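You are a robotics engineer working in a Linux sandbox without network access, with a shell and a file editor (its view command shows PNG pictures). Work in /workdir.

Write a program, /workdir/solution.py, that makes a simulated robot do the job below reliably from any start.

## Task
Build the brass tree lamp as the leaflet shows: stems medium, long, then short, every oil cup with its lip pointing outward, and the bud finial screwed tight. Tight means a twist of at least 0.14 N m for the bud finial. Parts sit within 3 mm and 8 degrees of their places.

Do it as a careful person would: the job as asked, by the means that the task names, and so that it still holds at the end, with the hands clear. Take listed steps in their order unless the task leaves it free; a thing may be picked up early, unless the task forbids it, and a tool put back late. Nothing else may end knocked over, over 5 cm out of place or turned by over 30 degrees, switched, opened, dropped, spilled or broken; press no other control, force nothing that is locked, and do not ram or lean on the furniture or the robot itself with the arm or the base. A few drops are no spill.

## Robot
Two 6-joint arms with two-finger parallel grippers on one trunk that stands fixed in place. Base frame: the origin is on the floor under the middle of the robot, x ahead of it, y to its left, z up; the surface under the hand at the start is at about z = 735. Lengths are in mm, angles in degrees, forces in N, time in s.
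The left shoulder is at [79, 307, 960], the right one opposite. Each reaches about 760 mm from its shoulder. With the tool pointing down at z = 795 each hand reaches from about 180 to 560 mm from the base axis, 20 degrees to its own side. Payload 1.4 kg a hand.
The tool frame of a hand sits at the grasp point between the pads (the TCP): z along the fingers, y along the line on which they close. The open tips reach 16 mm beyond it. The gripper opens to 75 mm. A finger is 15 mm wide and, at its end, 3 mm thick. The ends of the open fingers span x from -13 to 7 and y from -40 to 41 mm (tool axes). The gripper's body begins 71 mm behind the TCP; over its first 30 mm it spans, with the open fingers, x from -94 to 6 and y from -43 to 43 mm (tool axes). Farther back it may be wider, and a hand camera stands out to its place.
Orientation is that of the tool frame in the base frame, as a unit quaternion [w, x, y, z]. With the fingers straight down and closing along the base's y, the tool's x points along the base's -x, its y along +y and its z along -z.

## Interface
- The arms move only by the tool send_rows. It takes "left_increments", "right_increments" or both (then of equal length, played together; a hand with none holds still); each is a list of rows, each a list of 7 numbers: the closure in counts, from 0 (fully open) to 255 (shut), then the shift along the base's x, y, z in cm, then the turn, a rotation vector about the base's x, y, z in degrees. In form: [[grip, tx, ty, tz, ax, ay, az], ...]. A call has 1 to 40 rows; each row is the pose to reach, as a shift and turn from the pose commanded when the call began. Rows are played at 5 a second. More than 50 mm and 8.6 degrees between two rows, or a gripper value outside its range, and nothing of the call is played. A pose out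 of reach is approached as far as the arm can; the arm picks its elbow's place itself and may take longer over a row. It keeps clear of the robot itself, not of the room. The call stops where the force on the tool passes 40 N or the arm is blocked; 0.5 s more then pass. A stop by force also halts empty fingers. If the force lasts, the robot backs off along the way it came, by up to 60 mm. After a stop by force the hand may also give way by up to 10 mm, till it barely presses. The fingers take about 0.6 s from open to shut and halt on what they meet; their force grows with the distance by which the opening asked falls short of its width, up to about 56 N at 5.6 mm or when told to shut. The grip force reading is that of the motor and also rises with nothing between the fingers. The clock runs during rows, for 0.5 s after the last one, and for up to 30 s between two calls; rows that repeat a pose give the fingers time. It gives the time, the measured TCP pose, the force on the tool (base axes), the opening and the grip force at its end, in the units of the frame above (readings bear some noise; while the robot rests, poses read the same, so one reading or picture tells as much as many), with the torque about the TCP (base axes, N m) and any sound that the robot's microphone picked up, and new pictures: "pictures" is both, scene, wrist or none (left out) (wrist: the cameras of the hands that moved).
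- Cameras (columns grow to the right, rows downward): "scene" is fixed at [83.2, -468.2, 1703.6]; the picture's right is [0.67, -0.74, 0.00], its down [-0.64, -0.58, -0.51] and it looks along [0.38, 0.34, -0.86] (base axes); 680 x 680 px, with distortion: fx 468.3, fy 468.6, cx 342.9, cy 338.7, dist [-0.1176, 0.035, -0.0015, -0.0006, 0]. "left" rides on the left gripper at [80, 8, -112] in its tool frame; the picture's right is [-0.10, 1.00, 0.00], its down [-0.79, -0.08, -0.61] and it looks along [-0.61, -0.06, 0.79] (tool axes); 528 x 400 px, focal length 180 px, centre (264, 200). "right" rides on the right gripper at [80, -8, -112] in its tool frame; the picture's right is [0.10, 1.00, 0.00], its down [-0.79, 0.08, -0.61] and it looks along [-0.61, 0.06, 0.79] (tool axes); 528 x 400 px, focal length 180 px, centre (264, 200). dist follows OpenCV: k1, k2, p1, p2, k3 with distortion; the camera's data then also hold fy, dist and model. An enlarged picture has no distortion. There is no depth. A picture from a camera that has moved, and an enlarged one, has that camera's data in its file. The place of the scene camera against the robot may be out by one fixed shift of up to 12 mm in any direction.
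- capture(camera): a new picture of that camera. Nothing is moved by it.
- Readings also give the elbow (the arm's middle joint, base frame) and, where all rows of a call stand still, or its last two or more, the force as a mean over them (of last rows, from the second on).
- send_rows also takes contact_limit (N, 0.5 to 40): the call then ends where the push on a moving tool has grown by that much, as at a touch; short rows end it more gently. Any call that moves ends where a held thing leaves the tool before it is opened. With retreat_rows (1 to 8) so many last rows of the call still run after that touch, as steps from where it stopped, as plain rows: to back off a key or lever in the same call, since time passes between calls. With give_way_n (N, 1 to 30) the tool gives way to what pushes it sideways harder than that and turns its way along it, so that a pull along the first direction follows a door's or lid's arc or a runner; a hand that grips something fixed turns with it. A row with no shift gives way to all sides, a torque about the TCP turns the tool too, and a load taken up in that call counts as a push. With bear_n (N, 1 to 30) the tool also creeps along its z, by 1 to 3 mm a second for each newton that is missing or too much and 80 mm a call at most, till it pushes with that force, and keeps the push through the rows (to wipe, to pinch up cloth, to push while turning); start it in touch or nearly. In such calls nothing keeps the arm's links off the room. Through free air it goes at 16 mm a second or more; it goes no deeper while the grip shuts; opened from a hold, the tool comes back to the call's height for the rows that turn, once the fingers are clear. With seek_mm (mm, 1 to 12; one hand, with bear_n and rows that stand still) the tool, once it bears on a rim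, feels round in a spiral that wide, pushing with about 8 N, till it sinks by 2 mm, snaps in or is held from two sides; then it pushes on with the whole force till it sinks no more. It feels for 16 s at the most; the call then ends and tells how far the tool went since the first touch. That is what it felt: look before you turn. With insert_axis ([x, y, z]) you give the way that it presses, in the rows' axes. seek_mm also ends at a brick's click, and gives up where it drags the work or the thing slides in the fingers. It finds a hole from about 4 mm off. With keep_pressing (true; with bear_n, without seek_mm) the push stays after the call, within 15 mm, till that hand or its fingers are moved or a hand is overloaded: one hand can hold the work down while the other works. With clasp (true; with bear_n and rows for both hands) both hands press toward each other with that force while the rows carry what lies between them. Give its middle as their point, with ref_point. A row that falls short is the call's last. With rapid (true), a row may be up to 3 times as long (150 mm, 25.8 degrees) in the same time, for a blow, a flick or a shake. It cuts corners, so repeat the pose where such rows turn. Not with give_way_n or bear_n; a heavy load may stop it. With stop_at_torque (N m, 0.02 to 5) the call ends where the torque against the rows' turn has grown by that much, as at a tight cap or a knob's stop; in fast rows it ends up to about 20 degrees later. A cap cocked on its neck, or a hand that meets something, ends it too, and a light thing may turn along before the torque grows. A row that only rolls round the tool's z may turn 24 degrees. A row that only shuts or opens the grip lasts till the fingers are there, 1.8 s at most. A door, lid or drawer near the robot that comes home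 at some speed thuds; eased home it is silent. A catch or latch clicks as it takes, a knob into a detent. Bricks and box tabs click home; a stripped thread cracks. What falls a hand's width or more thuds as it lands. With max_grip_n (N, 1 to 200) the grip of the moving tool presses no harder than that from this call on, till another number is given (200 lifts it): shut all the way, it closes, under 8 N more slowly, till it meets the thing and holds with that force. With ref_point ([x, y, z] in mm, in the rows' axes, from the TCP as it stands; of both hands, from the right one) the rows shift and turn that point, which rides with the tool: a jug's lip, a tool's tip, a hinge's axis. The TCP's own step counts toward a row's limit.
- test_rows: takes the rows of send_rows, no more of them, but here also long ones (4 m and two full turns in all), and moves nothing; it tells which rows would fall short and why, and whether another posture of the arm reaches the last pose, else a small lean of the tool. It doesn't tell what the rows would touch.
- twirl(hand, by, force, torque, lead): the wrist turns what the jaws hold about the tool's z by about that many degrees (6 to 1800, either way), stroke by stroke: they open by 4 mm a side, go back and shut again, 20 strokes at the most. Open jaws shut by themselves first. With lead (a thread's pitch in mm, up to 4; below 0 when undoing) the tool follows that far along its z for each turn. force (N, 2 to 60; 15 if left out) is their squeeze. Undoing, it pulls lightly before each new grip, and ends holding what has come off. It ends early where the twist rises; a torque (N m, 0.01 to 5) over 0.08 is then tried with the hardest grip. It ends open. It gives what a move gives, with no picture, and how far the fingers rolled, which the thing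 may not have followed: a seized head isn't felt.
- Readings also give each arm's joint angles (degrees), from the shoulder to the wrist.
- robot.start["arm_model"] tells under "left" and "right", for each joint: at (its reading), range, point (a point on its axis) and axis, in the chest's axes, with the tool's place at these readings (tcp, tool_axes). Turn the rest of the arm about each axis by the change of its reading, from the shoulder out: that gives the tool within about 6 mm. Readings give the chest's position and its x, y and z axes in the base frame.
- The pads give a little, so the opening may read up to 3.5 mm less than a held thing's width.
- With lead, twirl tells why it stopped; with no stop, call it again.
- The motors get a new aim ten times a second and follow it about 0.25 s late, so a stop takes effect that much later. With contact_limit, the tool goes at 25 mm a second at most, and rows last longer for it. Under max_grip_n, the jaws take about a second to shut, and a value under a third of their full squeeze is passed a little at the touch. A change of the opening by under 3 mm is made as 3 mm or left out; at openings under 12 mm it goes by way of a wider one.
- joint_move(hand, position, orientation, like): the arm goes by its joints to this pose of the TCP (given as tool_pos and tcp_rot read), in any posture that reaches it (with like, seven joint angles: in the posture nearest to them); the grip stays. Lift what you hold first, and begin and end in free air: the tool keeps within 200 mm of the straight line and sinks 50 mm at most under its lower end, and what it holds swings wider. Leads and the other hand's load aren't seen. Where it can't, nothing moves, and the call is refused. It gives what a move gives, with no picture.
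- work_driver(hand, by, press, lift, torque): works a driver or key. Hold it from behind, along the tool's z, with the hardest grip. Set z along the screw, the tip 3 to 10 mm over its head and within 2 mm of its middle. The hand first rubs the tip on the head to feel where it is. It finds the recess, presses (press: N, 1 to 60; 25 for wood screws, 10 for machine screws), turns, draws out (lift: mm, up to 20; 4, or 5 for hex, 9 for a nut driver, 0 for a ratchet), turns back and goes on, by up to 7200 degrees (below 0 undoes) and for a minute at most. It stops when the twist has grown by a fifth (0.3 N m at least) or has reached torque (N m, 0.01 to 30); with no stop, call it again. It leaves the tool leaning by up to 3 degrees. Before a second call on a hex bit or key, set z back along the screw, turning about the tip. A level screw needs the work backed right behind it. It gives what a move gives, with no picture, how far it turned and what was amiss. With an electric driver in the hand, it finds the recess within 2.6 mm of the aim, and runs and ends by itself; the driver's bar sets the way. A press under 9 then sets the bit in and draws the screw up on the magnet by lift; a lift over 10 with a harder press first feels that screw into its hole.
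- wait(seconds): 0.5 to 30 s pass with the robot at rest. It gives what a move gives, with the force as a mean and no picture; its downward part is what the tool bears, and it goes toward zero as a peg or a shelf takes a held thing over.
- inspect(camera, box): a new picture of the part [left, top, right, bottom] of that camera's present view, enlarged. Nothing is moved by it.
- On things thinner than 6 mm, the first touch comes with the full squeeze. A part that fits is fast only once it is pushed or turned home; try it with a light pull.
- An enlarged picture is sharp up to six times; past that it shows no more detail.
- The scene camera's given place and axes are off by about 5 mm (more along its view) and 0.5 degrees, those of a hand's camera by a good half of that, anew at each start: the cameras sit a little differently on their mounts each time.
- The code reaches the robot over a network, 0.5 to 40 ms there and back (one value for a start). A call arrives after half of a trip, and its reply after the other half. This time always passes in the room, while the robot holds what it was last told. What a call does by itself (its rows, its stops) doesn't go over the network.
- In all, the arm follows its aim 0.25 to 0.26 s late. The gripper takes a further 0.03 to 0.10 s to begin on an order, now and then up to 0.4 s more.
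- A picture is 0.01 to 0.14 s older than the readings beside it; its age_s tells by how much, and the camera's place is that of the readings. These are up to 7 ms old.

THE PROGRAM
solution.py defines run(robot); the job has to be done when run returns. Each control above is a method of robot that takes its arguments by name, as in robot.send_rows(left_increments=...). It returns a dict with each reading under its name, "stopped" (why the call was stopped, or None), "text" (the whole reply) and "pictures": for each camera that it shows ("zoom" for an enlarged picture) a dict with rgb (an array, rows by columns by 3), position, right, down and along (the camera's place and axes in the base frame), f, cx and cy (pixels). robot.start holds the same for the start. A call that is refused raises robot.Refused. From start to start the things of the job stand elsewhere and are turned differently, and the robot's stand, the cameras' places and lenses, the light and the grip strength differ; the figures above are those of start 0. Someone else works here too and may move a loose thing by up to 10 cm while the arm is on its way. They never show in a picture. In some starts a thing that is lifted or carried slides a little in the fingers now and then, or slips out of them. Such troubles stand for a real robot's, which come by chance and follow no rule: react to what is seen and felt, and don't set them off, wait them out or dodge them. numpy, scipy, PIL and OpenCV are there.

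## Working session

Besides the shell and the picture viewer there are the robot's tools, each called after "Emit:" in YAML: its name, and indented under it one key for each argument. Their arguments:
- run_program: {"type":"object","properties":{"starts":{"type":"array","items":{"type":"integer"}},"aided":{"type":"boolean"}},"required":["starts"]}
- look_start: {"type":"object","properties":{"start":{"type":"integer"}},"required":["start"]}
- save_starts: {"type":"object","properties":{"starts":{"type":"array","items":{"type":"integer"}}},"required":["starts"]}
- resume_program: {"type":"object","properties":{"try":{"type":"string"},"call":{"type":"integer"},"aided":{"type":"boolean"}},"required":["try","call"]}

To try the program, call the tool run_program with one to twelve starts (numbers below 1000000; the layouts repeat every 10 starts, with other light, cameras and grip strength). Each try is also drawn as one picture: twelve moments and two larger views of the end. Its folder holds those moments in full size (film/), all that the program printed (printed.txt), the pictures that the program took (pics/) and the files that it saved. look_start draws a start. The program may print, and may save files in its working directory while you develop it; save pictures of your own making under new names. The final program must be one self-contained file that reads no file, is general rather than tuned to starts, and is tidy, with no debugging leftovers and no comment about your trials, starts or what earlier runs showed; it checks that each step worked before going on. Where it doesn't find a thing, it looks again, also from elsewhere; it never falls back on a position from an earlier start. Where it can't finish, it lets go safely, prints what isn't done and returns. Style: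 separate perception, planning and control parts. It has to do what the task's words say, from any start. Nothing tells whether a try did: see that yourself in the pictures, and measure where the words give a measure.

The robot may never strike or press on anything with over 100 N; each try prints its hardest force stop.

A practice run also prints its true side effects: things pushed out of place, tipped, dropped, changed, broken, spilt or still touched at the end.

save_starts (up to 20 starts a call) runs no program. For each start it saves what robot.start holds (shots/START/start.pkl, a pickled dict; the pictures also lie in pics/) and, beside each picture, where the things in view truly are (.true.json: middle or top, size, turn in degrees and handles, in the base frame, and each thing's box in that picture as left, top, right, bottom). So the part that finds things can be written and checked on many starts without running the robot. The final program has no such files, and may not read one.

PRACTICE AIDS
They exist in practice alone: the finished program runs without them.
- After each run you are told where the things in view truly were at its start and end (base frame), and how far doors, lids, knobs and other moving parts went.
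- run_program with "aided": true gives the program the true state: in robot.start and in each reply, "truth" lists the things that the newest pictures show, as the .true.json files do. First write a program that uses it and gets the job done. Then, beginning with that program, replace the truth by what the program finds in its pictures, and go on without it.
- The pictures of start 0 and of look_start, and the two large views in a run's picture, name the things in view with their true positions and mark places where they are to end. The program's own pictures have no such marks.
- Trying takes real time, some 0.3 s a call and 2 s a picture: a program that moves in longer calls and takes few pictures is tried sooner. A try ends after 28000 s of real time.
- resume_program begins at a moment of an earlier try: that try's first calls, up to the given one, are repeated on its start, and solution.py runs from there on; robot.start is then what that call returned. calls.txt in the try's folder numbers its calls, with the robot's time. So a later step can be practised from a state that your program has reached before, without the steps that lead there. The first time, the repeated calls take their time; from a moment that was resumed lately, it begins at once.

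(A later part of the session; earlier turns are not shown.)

```bash
cd /workdir; cat dev/src/a_geometry.py dev/src/b_models.py
```

```text
"""Builds the brass tree lamp.

The arm nearer to the lamp foot (the builder) fits every part. The other arm (the helper)
brings the parts that the builder cannot reach and lends its camera as a side view.
Lengths are in mm, angles in degrees; a pose is a 4 x 4 matrix in the base frame.
"""
import copy
import functools
import heapq
import itertools

import cv2
import numpy as np
from scipy.optimize import least_squares, linear_sum_assignment
from scipy.spatial import ConvexHull
from scipy.spatial.distance import cdist
from scipy.spatial.transform import Rotation

cv2.setNumThreads(1)

# ======================================================================================
# Geometry
# ======================================================================================

UP = np.array([0.0, 0.0, 1.0])


def shift(x, y=None, z=None):
    """Pose of a pure shift, given as one vector or three numbers (arrays give many poses)."""
    vector = np.asarray(x, float) if y is None else np.stack(np.broadcast_arrays(x, y, z), -1)
    pose = np.tile(np.eye(4), vector.shape[:-1] + (1, 1))
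    pose[..., :3, 3] = vector
    return pose


def turn(axis, angle):
    """Pose of a pure turn about "x", "y" or "z" (an array of angles gives many poses)."""
    i, j = {"x": (1, 2), "y": (2, 0), "z": (0, 1)}[axis]
    angle = np.radians(angle)
    pose = np.tile(np.eye(4), np.shape(angle) + (1, 1))
    pose[..., i, i] = pose[..., j, j] = np.cos(angle)
    pose[..., j, i] = np.sin(angle)
    pose[..., i, j] = -np.sin(angle)
    return pose


def turn_about(point, angle):
    """Pose of a turn about the upright line through the point."""
    return shift(point) @ turn("z", angle) @ shift(-point)


def pivot_of(start, end, near):
    """The point, at the height of near, about whose upright line a pose has turned from start to end."""
    motion = end @ invert(start)
    way = apply(motion, near[None])[0] - near
    return near + np.r_[np.linalg.solve(np.eye(2) - motion[:2, :2], way[:2]), 0]


def make_pose(rotation, position):
    pose = shift(position)
    pose[:3, :3] = rotation
    return pose


def invert(pose):
    return np.linalg.inv(pose)


def apply(pose, points):
    return points @ np.swapaxes(pose[..., :3, :3], -1, -2) + pose[..., None, :3, 3]


def nudge(pose, twist):
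    """The pose turned about its own origin by twist[:3] and shifted by twist[3:]."""
    rotation = Rotation.from_rotvec(twist[:3], degrees=True).as_matrix()
    return make_pose(rotation @ pose[:3, :3], pose[:3, 3] + twist[3:])


def twist_between(start, end):
    """The twist that nudges start onto end."""
    rotation = Rotation.from_matrix(end[..., :3, :3] @ np.swapaxes(start[..., :3, :3], -1, -2))
    return np.concatenate([rotation.as_rotvec(degrees=True), end[..., :3, 3] - start[..., :3, 3]], -1)


def norm(vector):
    return np.linalg.norm(vector, axis=-1)


def wrap(angle, period=360.0):
    return (angle + period / 2) % period - period / 2


def bearing(vector):
    return np.degrees(np.arctan2(vector[..., 1], vector[..., 0]))


def heading(angle):
    return turn("z", angle)[..., :3, 0]


def angle_between(a, b):
    return np.degrees(np.arctan2(norm(np.cross(a, b)), np.sum(a * b, -1)))


def tilt_of(pose):
    return angle_between(pose[..., :3, 2], UP)


def aligned(pose, axis):
    """The pose turned the shortest way till its z lies along the axis."""
    normal = np.cross(pose[:3, 2], axis)
    angle = angle_between(pose[:3, 2], axis)
    return nudge(pose, np.r_[normal / max(norm(normal), 1e-9) * angle, 0, 0, 0])


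def tool_attitude(azimuth, pitch):
    """Fingers leaning by pitch from straight down toward the azimuth, closing level."""
    return turn("z", azimuth) @ turn("y", 180.0 - np.asarray(pitch))


def ring(radius, height, count=48):
    return radius * heading(np.arange(count) * 360.0 / count) + height * UP


def box(xs, ys, zs):
    return np.array(list(itertools.product(xs, ys, zs)), float)


def lathe(profile, count=48):
    """Convex pieces of the solid that a (radius, height) profile sweeps round z."""
    runs = [list(profile[:2])]
    for radius, height in profile[2:]:
        (r0, h0), (r1, h1) = runs[-1][-2:]
        if (r1 - r0) * (height - h1) < (h1 - h0) * (radius - r1):
            runs.append([(r1, h1)])
        runs[-1].append((radius, height))
    return [np.vstack([ring(r, h, count) for r, h in run]) for run in runs]


def strip(stations, low, high):
    """Flat convex piece along x, from (x, half width) stations."""
    return np.vstack([box([x], [-half, half], [low, high]) for x, half in stations])


def thinned(points, spacing):
    return points[np.unique(np.round(points / spacing), axis=0, return_index=True)[1]]


def clustered(points, cell=24.0, size=40):
    """The points in compact groups of equal size, as one array."""
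    labels = np.unique(np.floor(points / cell), axis=0, return_inverse=True)[1].ravel()
    groups = [points[labels == label] for label in np.unique(labels)]
    return np.array([np.resize(group[i:i + size], (size, 3))
                     for group in groups for i in range(0, len(group), size)]).reshape(-1, size, 3)


class Convex:
    """A convex solid, for distances, lines of sight and points spread over its surface."""

    def __init__(self, corners):
        self.corners = corners
        self.hull = ConvexHull(corners)
        self.planes = thinned(self.hull.equations, np.array([0.01, 0.01, 0.01, 0.1]))

    def distance(self, points):
        """A lower bound of the distance from outside; negative inside."""
        heights = self.planes[:, :3] @ points.reshape(-1, 3).T + self.planes[:, 3:]
        return heights.max(0).reshape(points.shape[:-1])

    def hides(self, origin, points, margin=0.0):
        """Which of the points have the solid between them and the origin."""
        rate = (points - origin) @ self.planes[:, :3].T
        room = margin - self.planes[:, 3] - self.planes[:, :3] @ origin
        reach = room / np.where(np.abs(rate) < 1e-9, 1e-9, rate)
        enters = np.where(rate < 0, reach, 0).max(1)
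        leaves = np.where(rate >= 0, reach, 1).min(1)
        return enters < np.minimum(leaves, 1)

    def surface(self, spacing):
        points = []
        for a, b, c in self.corners[self.hull.simplices]:
            count = int(max(norm(a - b), norm(b - c), norm(c - a)) / spacing) + 2
            u, v = np.triu_indices(count)
            points.append(a + np.outer(count - 1 - v, b - a) / (count - 1) + np.outer(u, c - a) / (count - 1))
        return thinned(np.vstack([self.corners] + points), spacing)


class Shell:
    """The convex solids of one rigid thing, with a few points on their surfaces."""

    def __init__(self, pieces):
        self.solids = [Convex(piece) for piece in pieces]
        self.points = thinned(np.vstack([solid.surface(35.0) for solid in self.solids]), 1.0)
        self.middle = (self.points.max(0) + self.points.min(0)) / 2
        self.radius = norm(self.points - self.middle).max()


# ======================================================================================
# Models of the kit and of the robot
# ======================================================================================

TABLE_Z = 735.0
BOARD_Z = 747.0
WORK_BOARD = (228.0, 388.0)
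PARTS_BOARD = (228.0, 346.5)
TABLE_END = 405.0
PEGS = [(85, 160), (85, -30), (85, -95), (85, -160)]
COLLAR_HEIGHT = 40.0
ROD_HEIGHT = 233.0
SOCKET_FLOOR = 5.0
THREAD_PITCH = 1.2
THREAD_LEAD_IN = 5.3
SOCKET_RIM = 11.0


class Kind:
    """One kind of part. Its frame has the origin in the middle of its underside, z up.

    core: the round convex pieces that the fingers may touch; extras: those they may not.
    folds: its symmetry about z (0 for round). tilts: the ways in which it comes to rest.
    """

    def __init__(self, name, core, grip_height, grip_width, tilts, extras=(), folds=0,
                 reversible=False, reach=0.0):
        self.name, self.core, self.pieces, self.tilts = name, core, core + list(extras), tilts
        self.grip_height, self.grip_width = grip_height, grip_width
        self.folds, self.reversible, self.reach = folds, reversible, reach
        self.corners = np.vstack(self.pieces)
        self.height = self.corners[:, 2].max()
        self.middle = np.array([0.0, 0.0, self.height / 2])
        self.radius = norm(self.corners - self.middle).max()
        self.flip = shift(self.middle) @ turn("y", 180.0) @ shift(-self.middle)
        self.points = self._surface(self.pieces)
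        self.clusters = clustered(self.points)
        self.shell = Shell([piece[::6] if len(piece) >= 96 else piece for piece in self.pieces])
        self.extra_clusters = clustered(self._surface(extras)) if extras else self.clusters[:0]

    def equals(self, pose):
        """The poses in which the part looks the same as in this one."""
        poses = pose @ turn("z", np.arange(0, 360, 360 / self.folds if self.folds else 5.0))
        return np.concatenate([poses, poses @ self.flip]) if self.reversible else poses

    @staticmethod
    def _surface(pieces):
        coarse = [Convex(piece[::3] if len(piece) >= 96 else piece) for piece in pieces]
        return thinned(np.vstack([solid.surface(5.0) for solid in coarse]), 5.0)


def stem_kind(name, height, half_profile):
    half = [(13.4, 0), (14.3, 1.2), (12.9, 4), (11.6, 4.5)] + half_profile
    profile = half + [(r, height - h) for r, h in half[-2::-1]]
    return Kind(name, lathe(profile), height / 2, 2 * half[-1][0], (0, 90), reversible=True)


def crown_kind(name, arms, reach):
    hub = lathe([(13.5, 0), (13.5, 21.3), (14.6, 22.4), (13.5, 24)])
    socket = lathe([(15.5, 0), (15.5, SOCKET_RIM)])[0] + [reach, 0, 0]
    arm = strip([(12, 3.8), (reach / 2, 6.1), (reach - 13, 3.2)], 0.8, 5.6)
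    extras = [apply(turn("z", k * 360.0 / arms), piece) for k in range(arms) for piece in (arm, socket)]
    return Kind(name, hub, 19.0, 27.0, (0,), extras, folds=arms, reach=reach)


MEDIUM = stem_kind("medium stem", 44, [(12.8, 9), (15.4, 13), (17.5, 17), (18.4, 19.8), (18.6, 22)])
LONG = stem_kind("long stem", 60, [(12.6, 12), (13.9, 18), (15.2, 24), (15.7, 30)])
SHORT = stem_kind("short stem", 28, [(12.6, 7.5), (14.5, 10), (15.9, 12), (16.3, 14)])
LOWER_CROWN = crown_kind("four-armed crown", 4, 80.0)
UPPER_CROWN = crown_kind("three-armed crown", 3, 56.0)
CUP = Kind("oil cup",
           lathe([(10.1, 0), (11.1, 1), (11.1, 7.5), (18.6, 12.3), (21.65, 18), (21.65, 23.8), (22, 25.3)]),
           21.5, 41.0, (0, 53, 180), [strip([(19, 8), (33.6, 1.0)], 19.7, 25.3)], folds=1)
CUP_TOP = [ring(21.7, 25.3), strip([(19, 8), (33.6, 1.0)], 25.3, 25.3)]
CUP_MOUTH, CUP_FLOOR = [ring(19.55, 25.3)], [ring(19.55, 21.3)]
WICK_BENDS = np.array([(4, 0, 16.5), (12.2, 0, 18.6), (19.8, 0, 26.4), (32.5, 0, 27.1)])
WICK_LINE = np.vstack([np.linspace(a, b, 7)[1:] for a, b in zip(WICK_BENDS, WICK_BENDS[1:])])
WICK = [np.vstack([apply(turn("y", 90.0), ring(1.65, 0, 8)) + end for end in ends]) for ends in zip(WICK_BENDS, WICK_BENDS[1:])]
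FINIAL = Kind("bud finial",
              lathe([(13.2, 0), (13.9, 1.5), (13.2, 2.8), (13.2, 13), (13.9, 14.3), (13.2, 16), (8, 16.1),
                     (11.6, 21), (13.3, 27), (11.2, 34), (5.7, 43), (0.5, 52)]),
              16.0, 27.0, (0, 90, 120))
FOOT = Kind("lamp foot",
            lathe([(73, 0), (73, 4.4), (65, 9.4), (58, 15), (48, 18.5), (36, 22), (26, 27.5), (18, 34.5),
                   (20.5, 36.5), (20.5, COLLAR_HEIGHT), (3.8, COLLAR_HEIGHT + 0.01),
                   (3.8, ROD_HEIGHT - 1), (2.9, ROD_HEIGHT)], 96),
            0.0, 0.0, (0,))
STACK = [MEDIUM, LOWER_CROWN, LONG, UPPER_CROWN, SHORT, FINIAL]
KIT = [CUP] * 7 + STACK
TIGHTENING_DRAG = 1.5  # the finial takes the crowns along by about this angle
CROWN_YAW = {LOWER_CROWN: 45.0 + TIGHTENING_DRAG, UPPER_CROWN: TIGHTENING_DRAG}

MAX_OPENING = 75.0
UPPER_ARM, FOREARM, WRIST_LINK, FOREARM_BEND = 264.0, 252.24, 74.0, 13.76
WRIST_TO_TCP = np.array([44.0, 0.0, 166.3])
JOINT_LOW = np.array([-140.0, -88.0, 22.0, -88.0, -88.0, -118.0])
JOINT_HIGH = np.array([140.0, 118.0, 172.0, 88.0, 88.0, 118.0])


FINGER_SECTIONS = [box((-4, 6.3), (0, 2.6), [15.2]), box((-13.4, 6.2), (0, 4.6), [6]),
                   box((-27, 6.4), (0.7, 6.7), [-9.2]), box((-56.4, 6.4), (3.6, 17), [-35]),
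                   box((-80, 6.4), (3.6, 25), [-52]), box((-94, 6.4), (3.6, 25), [-64])]
FINGER_PIECES = [np.vstack(FINGER_SECTIONS[first:last]) for first, last in ((0, 3), (2, 4), (3, 6))]
HAND_PIECES = [box((-94, 8), (-44, 44), (-95, -64)),
               np.vstack([ring(32, z, 8) + [-44, 0, 0] for z in (-90, -200)]),
               box((-92, -70), (-22, 22), (-112, -90))]
CAMERA_PIECES = [box((-15, 80), (-6, 6), (-130, -118)),
                 np.vstack([box([x], (-22, 22), [z]) for x, z in ((76, -122), (92, -103), (107, -118), (91, -137))])]
FINGER, HAND, CAMERA = Shell(FINGER_PIECES), Shell(HAND_PIECES), Shell(CAMERA_PIECES)
WRIST = Shell([box((-105, 35), (-40, 40), (-45, 39)), box((-43, 43), (-43, 43), (-117, -40))])
LOWER_ARM = Shell([box((-56, 42), (-44, 44), (-FOREARM, 0))])


def finger_poses(opening):
    """Both fingers in the tool frame; the second is the mirror image of the first."""
    return [np.diag([1.0, side, 1.0, 1.0]) @ shift(0.0, np.asarray(opening) / 2, 0.0) for side in (1, -1)]


def hand_shells(tool, opening):
    return [(tool, HAND), (tool, CAMERA)] + [(tool @ finger, FINGER) for finger in finger_poses(opening)]


def link_poses(joints):
    """Poses of forearm, wrist and tool in the shoulder's frame."""
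    q = np.moveaxis(np.asarray(joints, float), -1, 0)
    elbow = turn("z", q[0]) @ shift(20, 0, 0) @ turn("y", q[1]) @ shift(0, 0, UPPER_ARM)
    forearm = elbow @ turn("y", q[2] - FOREARM_BEND) @ shift(0, 0, FOREARM)
    wrist = forearm @ turn("y", q[3] + FOREARM_BEND) @ shift(0, 0, WRIST_LINK)
    return forearm, wrist, wrist @ turn("x", q[4]) @ turn("z", q[5]) @ shift(WRIST_TO_TCP)


def solve_joints(tool):
    """Elbow-up joints for tool poses in the shoulder's frame; NaN where out of reach."""
    wrist = tool[..., :3, 3] - tool[..., :3, :3] @ WRIST_TO_TCP
    yaw = bearing(wrist)
    axes = turn("z", -yaw) @ tool
    pitch = np.arctan2(axes[..., 0, 2], axes[..., 2, 2]) % (2 * np.pi)
    out = norm(wrist[..., :2]) - 20 - WRIST_LINK * np.sin(pitch)
    high = wrist[..., 2] - WRIST_LINK * np.cos(pitch)
    cosine = (out ** 2 + high ** 2 - UPPER_ARM ** 2 - FOREARM ** 2) / (2 * UPPER_ARM * FOREARM)
    bend = np.arccos(np.where(np.abs(cosine) <= 1, cosine, np.nan))
    lean = np.arctan2(out, high) - np.arctan2(FOREARM * np.sin(bend), UPPER_ARM + FOREARM * cosine)
    elbow = bend + np.radians(FOREARM_BEND)
    rest = [lean, elbow, pitch - lean - elbow, -np.arcsin(axes[..., 1, 2].clip(-1, 1)),
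            np.arctan2(axes[..., 1, 0], axes[..., 1, 1])]
    return np.stack([yaw, *np.degrees(rest)], -1)


class ArmModel:
    """Kinematics of one arm, with the errors that lie between its readings and the truth."""

    ERROR_SPREAD = np.array([0.6, 1.0, 2.0, 25, 25, 10] + [2.0] * 6 + [0.3] * 3 + [1.0] * 3)

    def __init__(self, shoulder, mount):
        self.shoulder, self.mount = shift(shoulder), mount
        self.sightings = []
        self.errors = np.zeros(18)
        self._use(self.errors)

    def _use(self, errors):
        self.base = nudge(self.shoulder, errors[:6])
        self.offsets = errors[6:12]
        self.flange = nudge(np.eye(4), errors[12:])

    def read_joints(self, read_pose):
        return solve_joints(invert(self.shoulder) @ read_pose)

    def read_pose(self, joints):
        return self.shoulder @ link_poses(joints)[2]

    def links(self, joints):
        forearm, wrist, tool = link_poses(joints + self.offsets)
        return self.base @ forearm, self.base @ wrist, self.base @ tool @ self.flange

    def tool(self, joints):
        return self.links(joints)[2]

    def camera(self, joints):
        return self.tool(joints) @ self.mount

    def shells(self, joints, opening):
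        forearm, wrist, tool = self.links(joints)
        return hand_shells(tool, opening) + [(wrist, WRIST), (forearm, LOWER_ARM)]

    def joints_for(self, tool):
        return solve_joints(invert(self.base) @ tool @ invert(self.flange)) - self.offsets

    @staticmethod
    def leeway(joints):
        """Degrees left to the nearest joint limit; negative where out of reach."""
        return np.nan_to_num(np.minimum(joints - JOINT_LOW, JOINT_HIGH - joints).min(-1), nan=-90.0)

    def learn(self, joints, camera, covariance):
        """Takes in one measured camera pose and fits the errors to all of them."""
        covariance = covariance + np.diag([0.12] * 3 + [0.7] * 3) ** 2
        self.sightings.append((joints, camera, np.linalg.cholesky(np.linalg.inv(covariance)).T))
        all_joints, cameras, weights = (np.array(column) for column in zip(*self.sightings))

        def misfit(scaled):
            self._use(scaled * self.ERROR_SPREAD)
            return np.r_[scaled, (weights @ twist_between(self.camera(all_joints), cameras)[..., None]).ravel()]

        best = least_squares(misfit, self.errors / self.ERROR_SPREAD, loss="soft_l1", f_scale=3.0,
                             ftol=1e-3, max_nfev=20)
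        self.errors = best.x * self.ERROR_SPREAD
        self._use(self.errors)
```

```bash
cd /workdir; sed -n 1,290p dev/src/c_vision.py
```

```text
# ======================================================================================
# Perception: fitting outlines of known shapes to pictures
# ======================================================================================

FIXED = (0.0,) * 6
GIRTH_DOUBT = 0.3


class Body:
    """Something with an uncertain pose. spread: its doubt in degrees about, and mm along, x, y, z."""

    def __init__(self, pieces, pose, spread=FIXED, colour="brass", kind=None):
        self.pieces, self.pose, self.spread = pieces, pose, spread
        self.colour, self.kind = colour, kind
        self.covariance = None
        self.match = 0.0

    @classmethod
    def of(cls, kind, pose, spread=FIXED):
        return cls(kind.pieces, pose, spread, kind=kind)

    @property
    def middle(self):
        return self.pose[:3, :3] @ self.kind.middle + self.pose[:3, 3]

    @property
    def points(self):
        return apply(self.pose, self.kind.points)


def colour_map(rgb, colour):
    """How much each pixel looks like brass, a green board, a cup's light rim, a white wick or the dark gripper."""
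    r, g, b = np.moveaxis(cv2.GaussianBlur(rgb, (0, 0), 0.7).astype(np.float32), 2, 0)
    if colour == "green":
        return np.clip((g - (r + b) / 2) / (g + 8) / 0.2, -0.5, 1.5)
    if colour == "white":
        return np.clip((b / (np.maximum(r, g) + 8) - 0.35) / 0.4, 0, 1)
    if colour == "dark":
        return np.clip(2.6 - np.log(np.maximum(g, b) + 10) / 2, 0, 1) * 2
    yellow = np.clip(((np.minimum(1.15 * r, g) - b) / (g + 8) - 0.14) / 0.4, 0, 1)
    glare = np.clip((np.minimum(r, g + 10) - 205) / 40, 0, 1)
    brass = np.minimum(yellow + glare, 1)
    lit = brass / 2 + np.log(r + g + 30) * 1.2
    return {"brass": brass, "rim": lit, "mouth": -lit}[colour]


class Picture:
    """A pinhole picture.

    eye: the Body that holds its camera's pose. Things may be hidden by the camera's own hand, which
    rides with it, by the other arm, both given as (pose, Shell) pairs, and by ledges, the solids of the room.
    """

    def __init__(self, rgb, focal, centre, eye, own_hand=(), other_arm=(), ledges=()):
        self.rgb, self.focal, self.centre = rgb, focal, np.asarray(centre, float)
        self.eye, self.other_arm, self.ledges = eye, other_arm, ledges
        self.own_hand = [(invert(pose) @ eye.pose, shell) for pose, shell in own_hand]
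        self.size = np.array(rgb.shape[1::-1])
        self._maps = {}

    @property
    def screens(self):
        """The robot's shells, each with the camera's pose in its frame."""
        return self.own_hand + [(invert(pose) @ self.eye.pose, shell) for pose, shell in self.other_arm]

    def loosened(self, doubt):
        """The same picture with a camera of its own, which a fit may shift by about that much."""
        picture = copy.copy(self)
        picture.eye = Body([], self.eye.pose, (0, 0, 0) + (doubt,) * 3)
        return picture

    def map(self, colour):
        if colour not in self._maps:
            self._maps[colour] = colour_map(self.rgb, colour)
        return self._maps[colour]

    def local(self, points):
        return (points - self.eye.pose[:3, 3]) @ self.eye.pose[:3, :3]

    def project(self, points):
        local = self.local(points)
        return self.centre + self.focal * local[..., :2] / np.maximum(local[..., 2:], 1.0), local[..., 2]

    def on_plane(self, pixels, z):
        """Where the rays through the pixels meet the level plane at z."""
        pixels = np.asarray(pixels, float)
        rays = np.concatenate([(pixels - self.centre) / self.focal, np.ones_like(pixels[..., :1])], -1)
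        rays, origin = rays @ self.eye.pose[:3, :3].T, self.eye.pose[:3, 3]
        return origin + rays * (z - origin[2]) / np.minimum(rays[..., 2:], -1e-3)

    def pixels_per_mm(self, point):
        return self.focal / max(self.local(point)[2], 20.0)

    def shows(self, points):
        pixels, depth = self.project(points)
        seen = (depth > 15) & ((pixels > 3) & (pixels < self.size - 4)).all(-1)
        local = self.local(points)
        for camera, shell in self.screens:
            for solid in shell.solids:
                seen[seen] = ~solid.hides(camera[:3, 3], apply(camera, local[seen]), margin=0.8)
        for solid in self.ledges:
            seen[seen] = ~solid.hides(self.eye.pose[:3, 3], points[seen])
        return seen

    def clear_view(self, body, clutter):
        """The share of the part that is in view and apart from the clutter."""
        points = body.points[::4]
        return np.mean(self.shows(points) & (self.sample(self.mask(clutter), self.project(points)[0])[:, 0] == 0))

    def screened(self):
        """The mask of the pixels at the rim and of those that the robot itself may cover."""
        mask = self.mask([Body([solid.corners for solid in shell.solids], self.eye.pose @ invert(camera))
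                          for camera, shell in self.screens])
        return cv2.rectangle(mask, (0, 0), tuple(int(side) - 1 for side in self.size), 1, 1)

    @staticmethod
    def sample(image, pixels):
        grid = pixels.astype(np.float32).reshape(len(pixels), -1, 2)
        return cv2.remap(image, grid, None, cv2.INTER_LINEAR, borderMode=cv2.BORDER_REPLICATE)

    def in_front(self, points):
        """The corners of that part of a convex piece which lies in front of the camera."""
        ahead = self.local(points)[:, 2] - 12
        if ahead.min() > 0:
            return points
        some = np.arange(0, len(points), len(points) // 24 + 1)
        i, j = (some[index] for index in np.nonzero((ahead[some, None] > 0) & (ahead[some] <= 0)))
        return np.vstack([points[ahead > 0], points[i] + (points[j] - points[i]) * (ahead[i] / (ahead[i] - ahead[j]))[:, None]])

    def hulls(self, body):
        """For each convex piece: the points, pixels and depths of its outline's corners."""
        for piece in body.pieces:
            points = self.in_front(apply(body.pose, piece))
            pixels, depth = self.project(points)
            if len(points) > 2 and (pixels.max(0) > 0).all() and (pixels.min(0) < self.size).all():
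                order = cv2.convexHull(pixels.astype(np.float32), returnPoints=False)[:, 0]
                yield points[order], pixels[order], depth[order]

    def mask(self, bodies):
        mask = np.zeros(self.rgb.shape[:2], np.uint8)
        for body in bodies:
            for _, pixels, _ in self.hulls(body):
                cv2.fillConvexPoly(mask, np.round(pixels * 16).astype(np.int32), 1, shift=4)
        return mask

    def outline(self, body, clutter=None, step=3.0):
        """Points, pixels and outward normals along the visible outline, where it is clear of the clutter mask."""
        rows = [np.zeros((0, 7))]
        mask = np.zeros(self.rgb.shape[:2], np.uint8) if clutter is None else clutter.copy()
        for points, pixels, depth in self.hulls(body):
            cv2.fillConvexPoly(mask, np.round(pixels * 16).astype(np.int32), 1, shift=4)
            sides = np.roll(pixels, -1, 0) - pixels
            lengths = norm(sides) + 1e-9
            ends = np.cumsum(lengths)
            along = np.arange(step / 2, ends[-1], step)
            i = np.searchsorted(ends, along)
            j = (i + 1) % len(pixels)
            share = 1 - (ends[i] - along) / lengths[i]
            blend = (share * depth[i] / (share * depth[i] + (1 - share) * depth[j]))[:, None]
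            rows.append(np.hstack([points[i] * (1 - blend) + points[j] * blend,
                                   pixels[i] + share[:, None] * sides[i],
                                   sides[i][:, ::-1] * [1, -1] / lengths[i, None]]))
        rows = np.vstack(rows)
        rows = rows[((rows[:, 3:5] > 3) & (rows[:, 3:5] < self.size - 4)).all(1)]
        u, v = np.round(rows[:, 3:5] + 2 * rows[:, 5:]).astype(int).T
        rows = rows[mask[v, u] == 0]
        rows = rows[self.shows(rows[:, :3])]
        return rows[:, :3], rows[:, 3:5], rows[:, 5:]

    def edge_offsets(self, colour, pixels, normals, reach):
        """How far along each normal the colour ends, and how clear that edge is (0 to 1)."""
        steps = np.arange(-int(reach) - 2, int(reach) + 3)
        profile = self.sample(self.map(colour), pixels[:, None] + steps[:, None] * normals[:, None])
        drop = profile[:, :-4] - profile[:, 4:]
        best = np.argmax(drop * (1 - 0.6 * (steps[2:-2] / (reach + 1)) ** 2), 1)
        clarity = np.clip((drop[np.arange(len(best)), best] - 0.12) / 0.3, 0, 1)
        offsets = steps[2:-2][best].astype(float)
        half = 1.5 if self.focal < 250 else 2.0
        for _ in range(2):
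            steps = offsets[:, None] + np.linspace(half, -half, 7)
            light = (self.sample(self.rgb, pixels[:, None] + steps[..., None] * normals[:, None]) / 16.0) ** 2
            contrast = np.maximum.accumulate(norm(light - light[:, :1]), 1)
            offsets += (((contrast.sum(1) / (contrast[:, -1] + 1) - 0.5) / 6 - 0.5) * 2 * half).clip(-0.7, 0.7)
        return offsets, clarity


def looks_into(picture, cup):
    return angle_between(picture.eye.pose[:3, 3] - cup.middle, cup.pose[:3, 2]) < 75


def edge_sources(picture, body, clutter):
    """The things whose outlines show for a body, each with the mask of where they do not.

    An upright cup shows its lit rim as well, and from near by its dark mouth and its wick, whatever is behind it.
    Low down, it does not show its wall where that mirrors the ground.
    """
    if body.kind is not CUP or tilt_of(body.pose) > 25 or not looks_into(picture, body):
        return [(body, clutter)]
    rim, mouth, floor, wick = (Body(pieces, body.pose, colour=colour) for pieces, colour
                               in ((CUP_TOP, "rim"), (CUP_MOUTH, "mouth"), (CUP_FLOOR, None), (WICK, "white")))
    inside = cv2.erode(picture.mask([body]), np.ones((3, 3), np.uint8))
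    mirroring = inside & (1 - picture.mask([rim])) & (picture.map("brass") < 0.4) & (body.pose[2, 3] < BOARD_Z + 8)
    wall = body, clutter | cv2.dilate(mirroring, np.ones((9, 9), np.uint8))
    if picture.pixels_per_mm(body.middle) < 2:
        return [wall, (rim, clutter | (1 - inside))]
    return [wall, (rim, 1 - inside), (mouth, picture.mask([floor, wick])), (wick, 1 - inside)]


def edge_equations(picture, body, clutter, reach):
    """Measured edge offsets of a body, with their rates of change under twists of body and camera, and with its girth."""
    points, pixels, normals = picture.outline(body, clutter)
    if len(points) == 0:
        return None
    offsets, clarity = picture.edge_offsets(body.colour, pixels, normals, reach)
    depths = picture.local(points)[:, 2:]
    rate = np.c_[picture.focal * normals, -((pixels - picture.centre) * normals).sum(1)] / depths @ picture.eye.pose[:3, :3].T
    rates = [np.c_[np.radians(np.cross(points - item.pose[:3, 3], rate)), rate] for item in (body, picture.eye)]
    return offsets, clarity, rates[0], -rates[1], picture.focal / depths[:, 0]


def fit(pictures, bodies, reaches, clutter=()):
    """Moves the bodies and cameras, within their spreads, till the outlines lie on the edges.

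    reaches: how far to look for edges in each round, in pixels. Each body's match becomes
    the share of its visible outline that then lies on an edge. Brass mirrors what is round it,
    so in each picture it may look a little thinner or stouter than it is.
    """
    items = list(dict.fromkeys([*bodies, *(picture.eye for picture in pictures)]))
    slots = {item: slice(6 * i, 6 * i + 6) for i, item in enumerate(items)}
    priors = [item.pose for item in items]
    pairs = list(itertools.product(pictures, enumerate(bodies)))
    girth_doubts = [GIRTH_DOUBT * (body.colour == "brass") for _, (_, body) in pairs]
    stiffness = np.maximum(np.concatenate([item.spread for item in items] + [girth_doubts]), 1e-3) ** -2.0
    still = {picture: picture.mask(clutter) for picture in pictures}
    for body in bodies:
        body.match = 0.0
    for reach in reaches:
        blocks = []
        for girth, (picture, (index, body)) in enumerate(pairs, 6 * len(items)):
            others = [other for other in bodies if other is not body and other.colour == "brass"]
            for source, hidden in edge_sources(picture, body, still[picture] | picture.mask(others)):
                found = edge_equations(picture, source, hidden, reach)
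                if found is not None:
                    rates = np.zeros((len(found[0]), len(stiffness)))
                    rates[:, slots[body]], rates[:, slots[picture.eye]] = found[2:4]
                    rates[:, girth] = found[4] * (source is body)
                    blocks.append((*found[:2], rates, np.full(len(rates), index)))
        if not blocks:
            return
        offsets, clarity, rates, owners = (np.concatenate(column) for column in zip(*blocks))
        drift = np.concatenate([twist_between(prior, item.pose) for prior, item in zip(priors, items)] + [np.zeros(len(pairs))])
        scale, change = max(0.7, reach / 4), np.zeros(len(stiffness))
        for _ in range(5):
            weights = clarity / (scale ** 2 + (offsets - rates @ change) ** 2) / 4
            information = rates.T @ (rates * weights[:, None]) + np.diag(stiffness)
            change = np.linalg.solve(information, rates.T @ (weights * offsets) - stiffness * drift)
        for item in items:
            item.pose = nudge(item.pose, change[slots[item]])
    on_edge = (clarity > 0.3) * np.clip(2.2 - np.abs(offsets - rates @ change), 0, 1)
    covariance = np.linalg.inv(information)
    for item in items:
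        item.covariance = covariance[slots[item], slots[item]]
    for index, body in enumerate(bodies):
        body.match = on_edge[owners == index].sum() / (np.count_nonzero(owners == index) + 5)


def edge_scores(picture, body, ways, clutter=()):
    """How well the body's outline lies on the picture's edges after each of the shifts."""
    outlines = [(source.colour, *picture.outline(source, hidden))
                for source, hidden in edge_sources(picture, body, picture.mask(clutter))]
    points = np.vstack([outline[1] for outline in outlines])
    if len(points) < 10:
        return np.ones(len(ways))
    shifts = picture.project(points.mean(0) + ways)[0] - picture.project(points.mean(0))[0]
    step, every, scores = max(1.0, np.abs(shifts).max() / 25), len(points) // 150 + 1, 0
    for colour, _, pixels, normals in (outline for outline in outlines if len(outline[1])):
        image = cv2.GaussianBlur(picture.map(colour), (0, 0), step * 0.6)
        inner, outer = (picture.sample(image, shifts[:, None] + (pixels + side * step * normals)[::every])
                        for side in (-1, 1))
        scores = scores + (inner - outer).clip(-0.6, 0.6).sum(1)
    return scores


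def ways_across(picture, radius):
    """Shifts across the view, up to radius mm, and how much each is favoured."""
    steps = np.linspace(-radius, radius, 41)
    ways = box(steps, steps, [0]) @ picture.eye.pose[:3, :3].T
    return ways, 1 - 0.25 * (norm(ways) / radius) ** 2
```

```bash
cd /workdir; sed -n 291,540p dev/src/c_vision.py
```

```text
def image_shift(picture, body, radius, clutter=()):
    """The shift across the view, up to radius mm, that best lays the body's outline on the picture's edges."""
    ways, favour = ways_across(picture, radius)
    return ways[np.argmax(edge_scores(picture, body, ways, clutter) * favour)]


def align_side_view(picture, base, part, first_eye, clutter):
    """Shifts the camera of a second picture, and the part along the first one's line of sight, till both bodies fit."""
    ways, favour = ways_across(picture, 14)
    depths, ray = np.linspace(-1, 1, 17) * (4 if part.kind is CUP else 8), part.middle - first_eye.pose[:3, 3]
    slides = np.outer(depths, ray / norm(ray))
    scores = edge_scores(picture, part, (slides[:, None] + ways).reshape(-1, 3), [base, *clutter]).reshape(len(depths), -1)
    scores = (scores * (1 - (depths[:, None] / 20) ** 2) + edge_scores(picture, base, ways, [part, *clutter])) * favour
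    slide, way = np.unravel_index(np.argmax(scores), scores.shape)
    picture.eye.pose, part.pose = shift(-ways[way]) @ picture.eye.pose, shift(slides[slide]) @ part.pose


def best_turn(pictures, body, clutter=(), most=180.0):
    """The turn about its own axis that best lays the lip or the arms of a part on brass, and a wick on white."""
    angles = wrap(np.arange(0, 360 / body.kind.folds, 3.0), 360 / body.kind.folds)
    angles = angles[np.abs(angles) <= most]
    poses = body.pose @ turn("z", angles)
    score = -np.abs(angles) / 2000

    def evidence(picture, colour, points, hiding):
        pixels = picture.project(apply(poses, points))[0]
        seen = picture.shows(apply(poses, points).reshape(-1, 3)).reshape(len(angles), -1)
        seen &= picture.sample(picture.mask(hiding), pixels) == 0
        return ((picture.sample(picture.map(colour), pixels) - 0.3) * seen).mean(1)

    for picture in pictures:
        extras = body.kind.extra_clusters.reshape(-1, 3)[::3]
        score += evidence(picture, "brass", extras, [Body(body.kind.core, body.pose), *clutter])
        if body.kind is CUP and looks_into(picture, body):
            middle, left, right = (evidence(picture, "white", WICK_LINE + [0, y, 0], []) for y in (0, 3.8, -3.8))
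            score += middle - np.maximum(left, right)
    return turn("z", angles[np.argmax(score)])


def track(picture, body, radius, clutter, most_turn):
    """Fits one body that is known to within radius mm, and to within most_turn degrees about its axis."""
    way = image_shift(picture, body, radius, clutter)
    ray = body.middle + way - picture.eye.pose[:3, 3]
    stiff = ray / np.square(body.spread[3:])
    body.pose = shift(way - ray * (stiff @ way) / (stiff @ ray)) @ body.pose
    if most_turn and body.kind.reach:
        body.pose = body.pose @ best_turn([picture], body, clutter, most_turn)
    for _ in range(2 if most_turn and body.kind is CUP else 0):
        fit([picture], [body], (12, 8, 4), clutter)
        body.pose = body.pose @ best_turn([picture], body, clutter, most_turn)
    fit([picture], [body], (12, 8, 6, 4, 3, 3), clutter)


def measured(picture, body, radius, spread, clutter=(), most_turn=0):
    """A copy of the part, fitted to the picture; it may lie up to radius mm from where it is thought to be."""
    copies = []
    for way, share in [(np.zeros(3), 1.0)] + [(way, 0.4) for way in ring(radius * 0.6, 0, 5)]:
        copied = Body.of(body.kind, shift(way) @ body.pose, spread)
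        track(picture, copied, radius * share, clutter, most_turn)
        copied.match *= min(1.0, brass_share([picture], copied) / 0.7)
        copies.append(copied)
        if copied.match > 0.7:
            break
    best = max(copies, key=lambda copied: copied.match + 0.04 * (copied is copies[0]))
    if not body.kind.folds:
        best.pose = make_pose(aligned(body.pose, best.pose[:3, 2])[:3, :3], best.pose[:3, 3])
    return best


def find_mount(picture, opening):
    """Fits the picture's camera, given in the tool frame, to the fingers that it shows."""
    tips, roots = (Body([apply(finger, piece) for finger in finger_poses(opening) for piece in pieces],
                        np.eye(4), colour="dark") for pieces in (FINGER_PIECES[:2], FINGER_PIECES[2:]))
    picture.eye.pose = shift(-image_shift(picture, tips, 9.0, [roots])) @ picture.eye.pose
    fit([picture], [tips], (12, 8, 6, 4, 3, 3), [roots])
    return tips.match


def board_body(size, pose, spread=FIXED):
    return Body([box((-size[0] / 2, size[0] / 2), (-size[1] / 2, size[1] / 2), [0])], pose, spread, "green")


def find_board(picture, size, near_y):
    """Looks for a green board of that size in the table's half round near_y; gives its rough pose."""
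    cell = 4.0
    xs, ys = np.arange(150, 850, cell), np.arange(near_y - 450, near_y + 450, cell)
    ground = box(xs, ys, [BOARD_Z])
    pixels = picture.project(ground)[0].reshape(len(xs), len(ys), 2)
    green = picture.sample(picture.map("green"), pixels)
    seen = picture.shows(ground).reshape(green.shape)
    brass = picture.sample(picture.map("brass"), pixels) > 0.6
    evidence = (np.clip((green - 0.6) * 4, -1, 1) * (seen & ~brass)).astype(np.float32)
    half = int(max(size) / 2 / cell) + 12
    offsets = box(np.arange(-half, half + 1), np.arange(-half, half + 1), [0]) * cell
    evidence = cv2.copyMakeBorder(evidence, half, half, half, half, cv2.BORDER_CONSTANT, value=0)
    best = (-np.inf,)
    for yaw in np.arange(-21, 22, 3.0):
        outside = (np.abs(apply(turn("z", -yaw), offsets)[:, :2]) - np.divide(size, 2)).max(1)
        template = np.select([outside < 0, outside < 25], [1, -1], 0).reshape(2 * half + 1, -1)
        _, score, _, (j, i) = cv2.minMaxLoc(cv2.matchTemplate(evidence, template.astype(np.float32), cv2.TM_CCORR))
        best = max(best, (score * cell ** 2 / np.prod(size), xs[i], ys[j], yaw))
    score, x, y, yaw = best
    return shift(x, y, BOARD_Z) @ turn("z", yaw) if score > 0.35 else None


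def board_shift(picture, body, radius):
    """The level shift, up to radius mm, that best lays the lowest ring of a round body on brass."""
    steps = np.arange(-radius, radius + 1, 5.0)
    shifts, size = box(steps, steps, [0]), body.kind.corners[:, 0].max()
    inner, outer = (picture.sample(picture.map("brass"), picture.project(
        shifts[:, None] + apply(body.pose, ring(size + gap, 5, 24)))[0]).mean(1) for gap in (-8, 8))
    return shifts[np.argmax(inner - outer)]


def resting_attitudes(kind, tilt):
    """The attitudes in which to look for a part that rests at this tilt."""
    for azimuth in np.arange(0, 180 if kind.reversible else 360, 22.5) if tilt % 180 else [0]:
        step = 45 if tilt % 180 else 7.5 if kind.reach else 15
        for roll in np.arange(0, 360 / kind.folds, step) if kind.folds else [0]:
            yield turn("z", azimuth) @ turn("y", tilt) @ turn("z", roll)


def resting_spread(pose, height_doubt=0.8):
    if tilt_of(pose) < 5:
        return 0.3, 0.3, 10, 8, 8, height_doubt
    return ((3, 3) if tilt_of(pose) > 165 else (10, 10)) + (10, 8, 8, height_doubt + 0.7)


class Blob:
    """A patch of brass pixels. unseen: the mask of the picture's pixels that tell nothing."""

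    def __init__(self, picture, mask, unseen):
        self.picture, self.mask, self.unseen = picture, mask, unseen
        self.pixels = np.argwhere(mask)[:, ::-1]
        self.centre = self.pixels.mean(0)
        self.spot = picture.on_plane(self.centre, BOARD_Z + 8)
        self.scale = picture.pixels_per_mm(self.spot)
        self.area = len(self.pixels) / self.scale ** 2
        self.cut = np.count_nonzero(cv2.dilate(mask, np.ones((7, 7), np.uint8)) & unseen) / np.sqrt(len(self.pixels))

    def covered(self, mask):
        return mask[self.pixels[:, 1], self.pixels[:, 0]].mean()

    def guesses(self, kind, tilt, support):
        """Poses in which such a part would look most like the blob, as (score, Body), the best first."""
        picture, zoom = self.picture, min(1.0, 0.9 / self.scale)
        half = int((kind.radius * 1.5 + 8) * self.scale * zoom)
        slack = int(np.ptp(self.pixels, axis=0).max() * zoom / 2)
        crop, size = np.c_[np.eye(2) * zoom, half + slack - self.centre * zoom], (2 * (half + slack),) * 2
        brass = cv2.warpAffine(self.mask.astype(np.float32), crop, size)
        seen = cv2.warpAffine(1 - 0.8 * self.unseen.astype(np.float32), crop, size, borderValue=0.2)
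        canvas = Picture(np.zeros((2 * half, 2 * half), np.uint8), picture.focal * zoom,
                         (picture.centre - self.centre) * zoom + half, picture.eye)
        rim = np.ones((2 * int(4 * self.scale * zoom) + 1,) * 2, np.uint8)
        guesses, floor = [], support(self.spot)
        for attitude in resting_attitudes(kind, tilt):
            middle = attitude[:3, :3] @ kind.middle
            height = middle[2] - (kind.corners @ attitude[2, :3]).min()
            body = Body.of(kind, shift(picture.on_plane(self.centre, floor + height) - middle) @ attitude, resting_spread(attitude))
            mask = canvas.mask([body])
            inside, whole, around = (cv2.matchTemplate(image, template.astype(np.float32), cv2.TM_CCORR) for image, template
                                     in ((brass, mask), (seen, mask), (brass, cv2.dilate(mask, rim) - mask)))
            _, score, _, place = cv2.minMaxLoc(inside / (whole + around + 0.15 * (brass.sum() - inside) + 1))
            pixel = self.centre + (np.array(place) - slack) / zoom
            height += support(picture.on_plane(pixel, BOARD_Z + height))
            body.pose = shift(picture.on_plane(pixel, height) - middle) @ attitude
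            guesses.append((score, body))
        return sorted(guesses, key=lambda guess: -guess[0])


def brass_blobs(picture, unseen, explained, zone):
    """The blobs of a part's size that lie in the zone and that the explained bodies do not account for."""
    unseen = unseen | cv2.dilate(picture.mask(explained), np.ones((9, 9), np.uint8))
    brass = cv2.morphologyEx((picture.map("brass") > 0.45).astype(np.uint8), cv2.MORPH_CLOSE, np.ones((5, 5), np.uint8))
    brass = cv2.morphologyEx(brass & (1 - unseen), cv2.MORPH_OPEN, np.ones((3, 3), np.uint8))
    count, labels, stats, _ = cv2.connectedComponentsWithStats(brass)
    blobs = [Blob(picture, (labels == label).astype(np.uint8), unseen)
             for label in range(1, count) if stats[label, cv2.CC_STAT_AREA] > 60]
    return [blob for blob in blobs if zone.distance(blob.spot) < 0 and 350 < blob.area < 14000
            and norm(blob.spot - picture.eye.pose[:3, 3]) < 500]


def brass_share(pictures, body):
    """The share of the body's visible bulk that looks like brass."""
    inner = body.middle + (body.points - body.middle) * (1.0 if body.kind.reach else 0.7)
    values = []
    for picture in pictures:
        points = inner[picture.shows(inner)]
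        if len(points):
            values.extend(picture.sample(picture.map("brass"), picture.project(points)[0])[:, 0] > 0.4)
    return np.mean(values) if values else 0.0


def explain_blob(pictures, blob, kinds, known, support):
    """The parts that could explain a blob, fitted to all the pictures; the best match first."""
    guesses = []
    for kind, tilt in [(kind, tilt) for kind in kinds for tilt in kind.tilts]:
        plain, slanting = max([score for score, _ in guesses], default=0), bool(tilt % 180)
        if blob.area > (1400 if kind.reach else 0) and not (kind.folds and slanting and plain > 0.93):
            guesses += blob.guesses(kind, tilt, support)[:(1, 2, 4, 5)[2 * slanting + bool(kind.folds)]]
    top = max([score for score, _ in guesses], default=0)
    bodies = [body for score, body in guesses if score > max(top - 0.2, 0.45)]
    for body in bodies:
        views = [picture.loosened(1.2) for picture in pictures if picture.shows(body.points[::8]).any()]
        fit(views, [body], (10, 6, 4), known)
        if body.kind is CUP:
            body.pose = body.pose @ best_turn(views, body, known)
        fit(views, [body], (4, 3, 2), known)
        body.match *= min(1.0, brass_share(views, body) / 0.8) * blob.covered(blob.picture.mask([body])) ** 0.15
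        body.match -= 0.09 * (tilt_of(body.pose) > 12)
    return sorted((body for body in bodies if body.match > 0.45), key=lambda body: -body.match)


def find_parts(pictures, wanted, known, ignored, support, zone):
    """Finds loose parts; gives for each the Bodies that it might be, the likeliest first.

    wanted: their kinds, one entry for each part; known: brass that is accounted for; ignored: Bodies whose
    pixels do not count; support(point): the height of the surface there; zone: the Convex that parts lie in.
    """
    unseen = {picture: picture.mask(ignored) | picture.screened() for picture in pictures}
    findings = []
    for _ in range(2 * len(wanted) + 4):
        explained = known + [bodies[0] for bodies in findings]
        blobs = [blob for picture in pictures for blob in brass_blobs(picture, unseen[picture], explained, zone)]
        if not blobs:
            break
        blob = max(blobs, key=lambda blob: np.sqrt(blob.scale) * blob.area ** 0.3 / (1 + 2 * blob.cut))
        bodies = explain_blob(pictures, blob, list(dict.fromkeys(wanted)), explained, support)
        if bodies and all(norm(bodies[0].middle - other[0].middle) > 22 for other in findings):
            findings.append(bodies)
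        else:
            unseen[blob.picture] |= blob.mask
    return findings


def assign_kinds(findings, wanted):
    """One Body from each finding at the most, so that together they best make up the wanted kinds."""
    options = [[next((body for body in bodies if body.kind is kind), None) for kind in wanted] for bodies in findings]
    matches = np.array([[body.match if body else 0 for body in row] for row in options]).reshape(-1, len(wanted))
    return [options[i][j] for i, j in zip(*linear_sum_assignment(-matches ** 2)) if matches[i, j] > 0.5]
```

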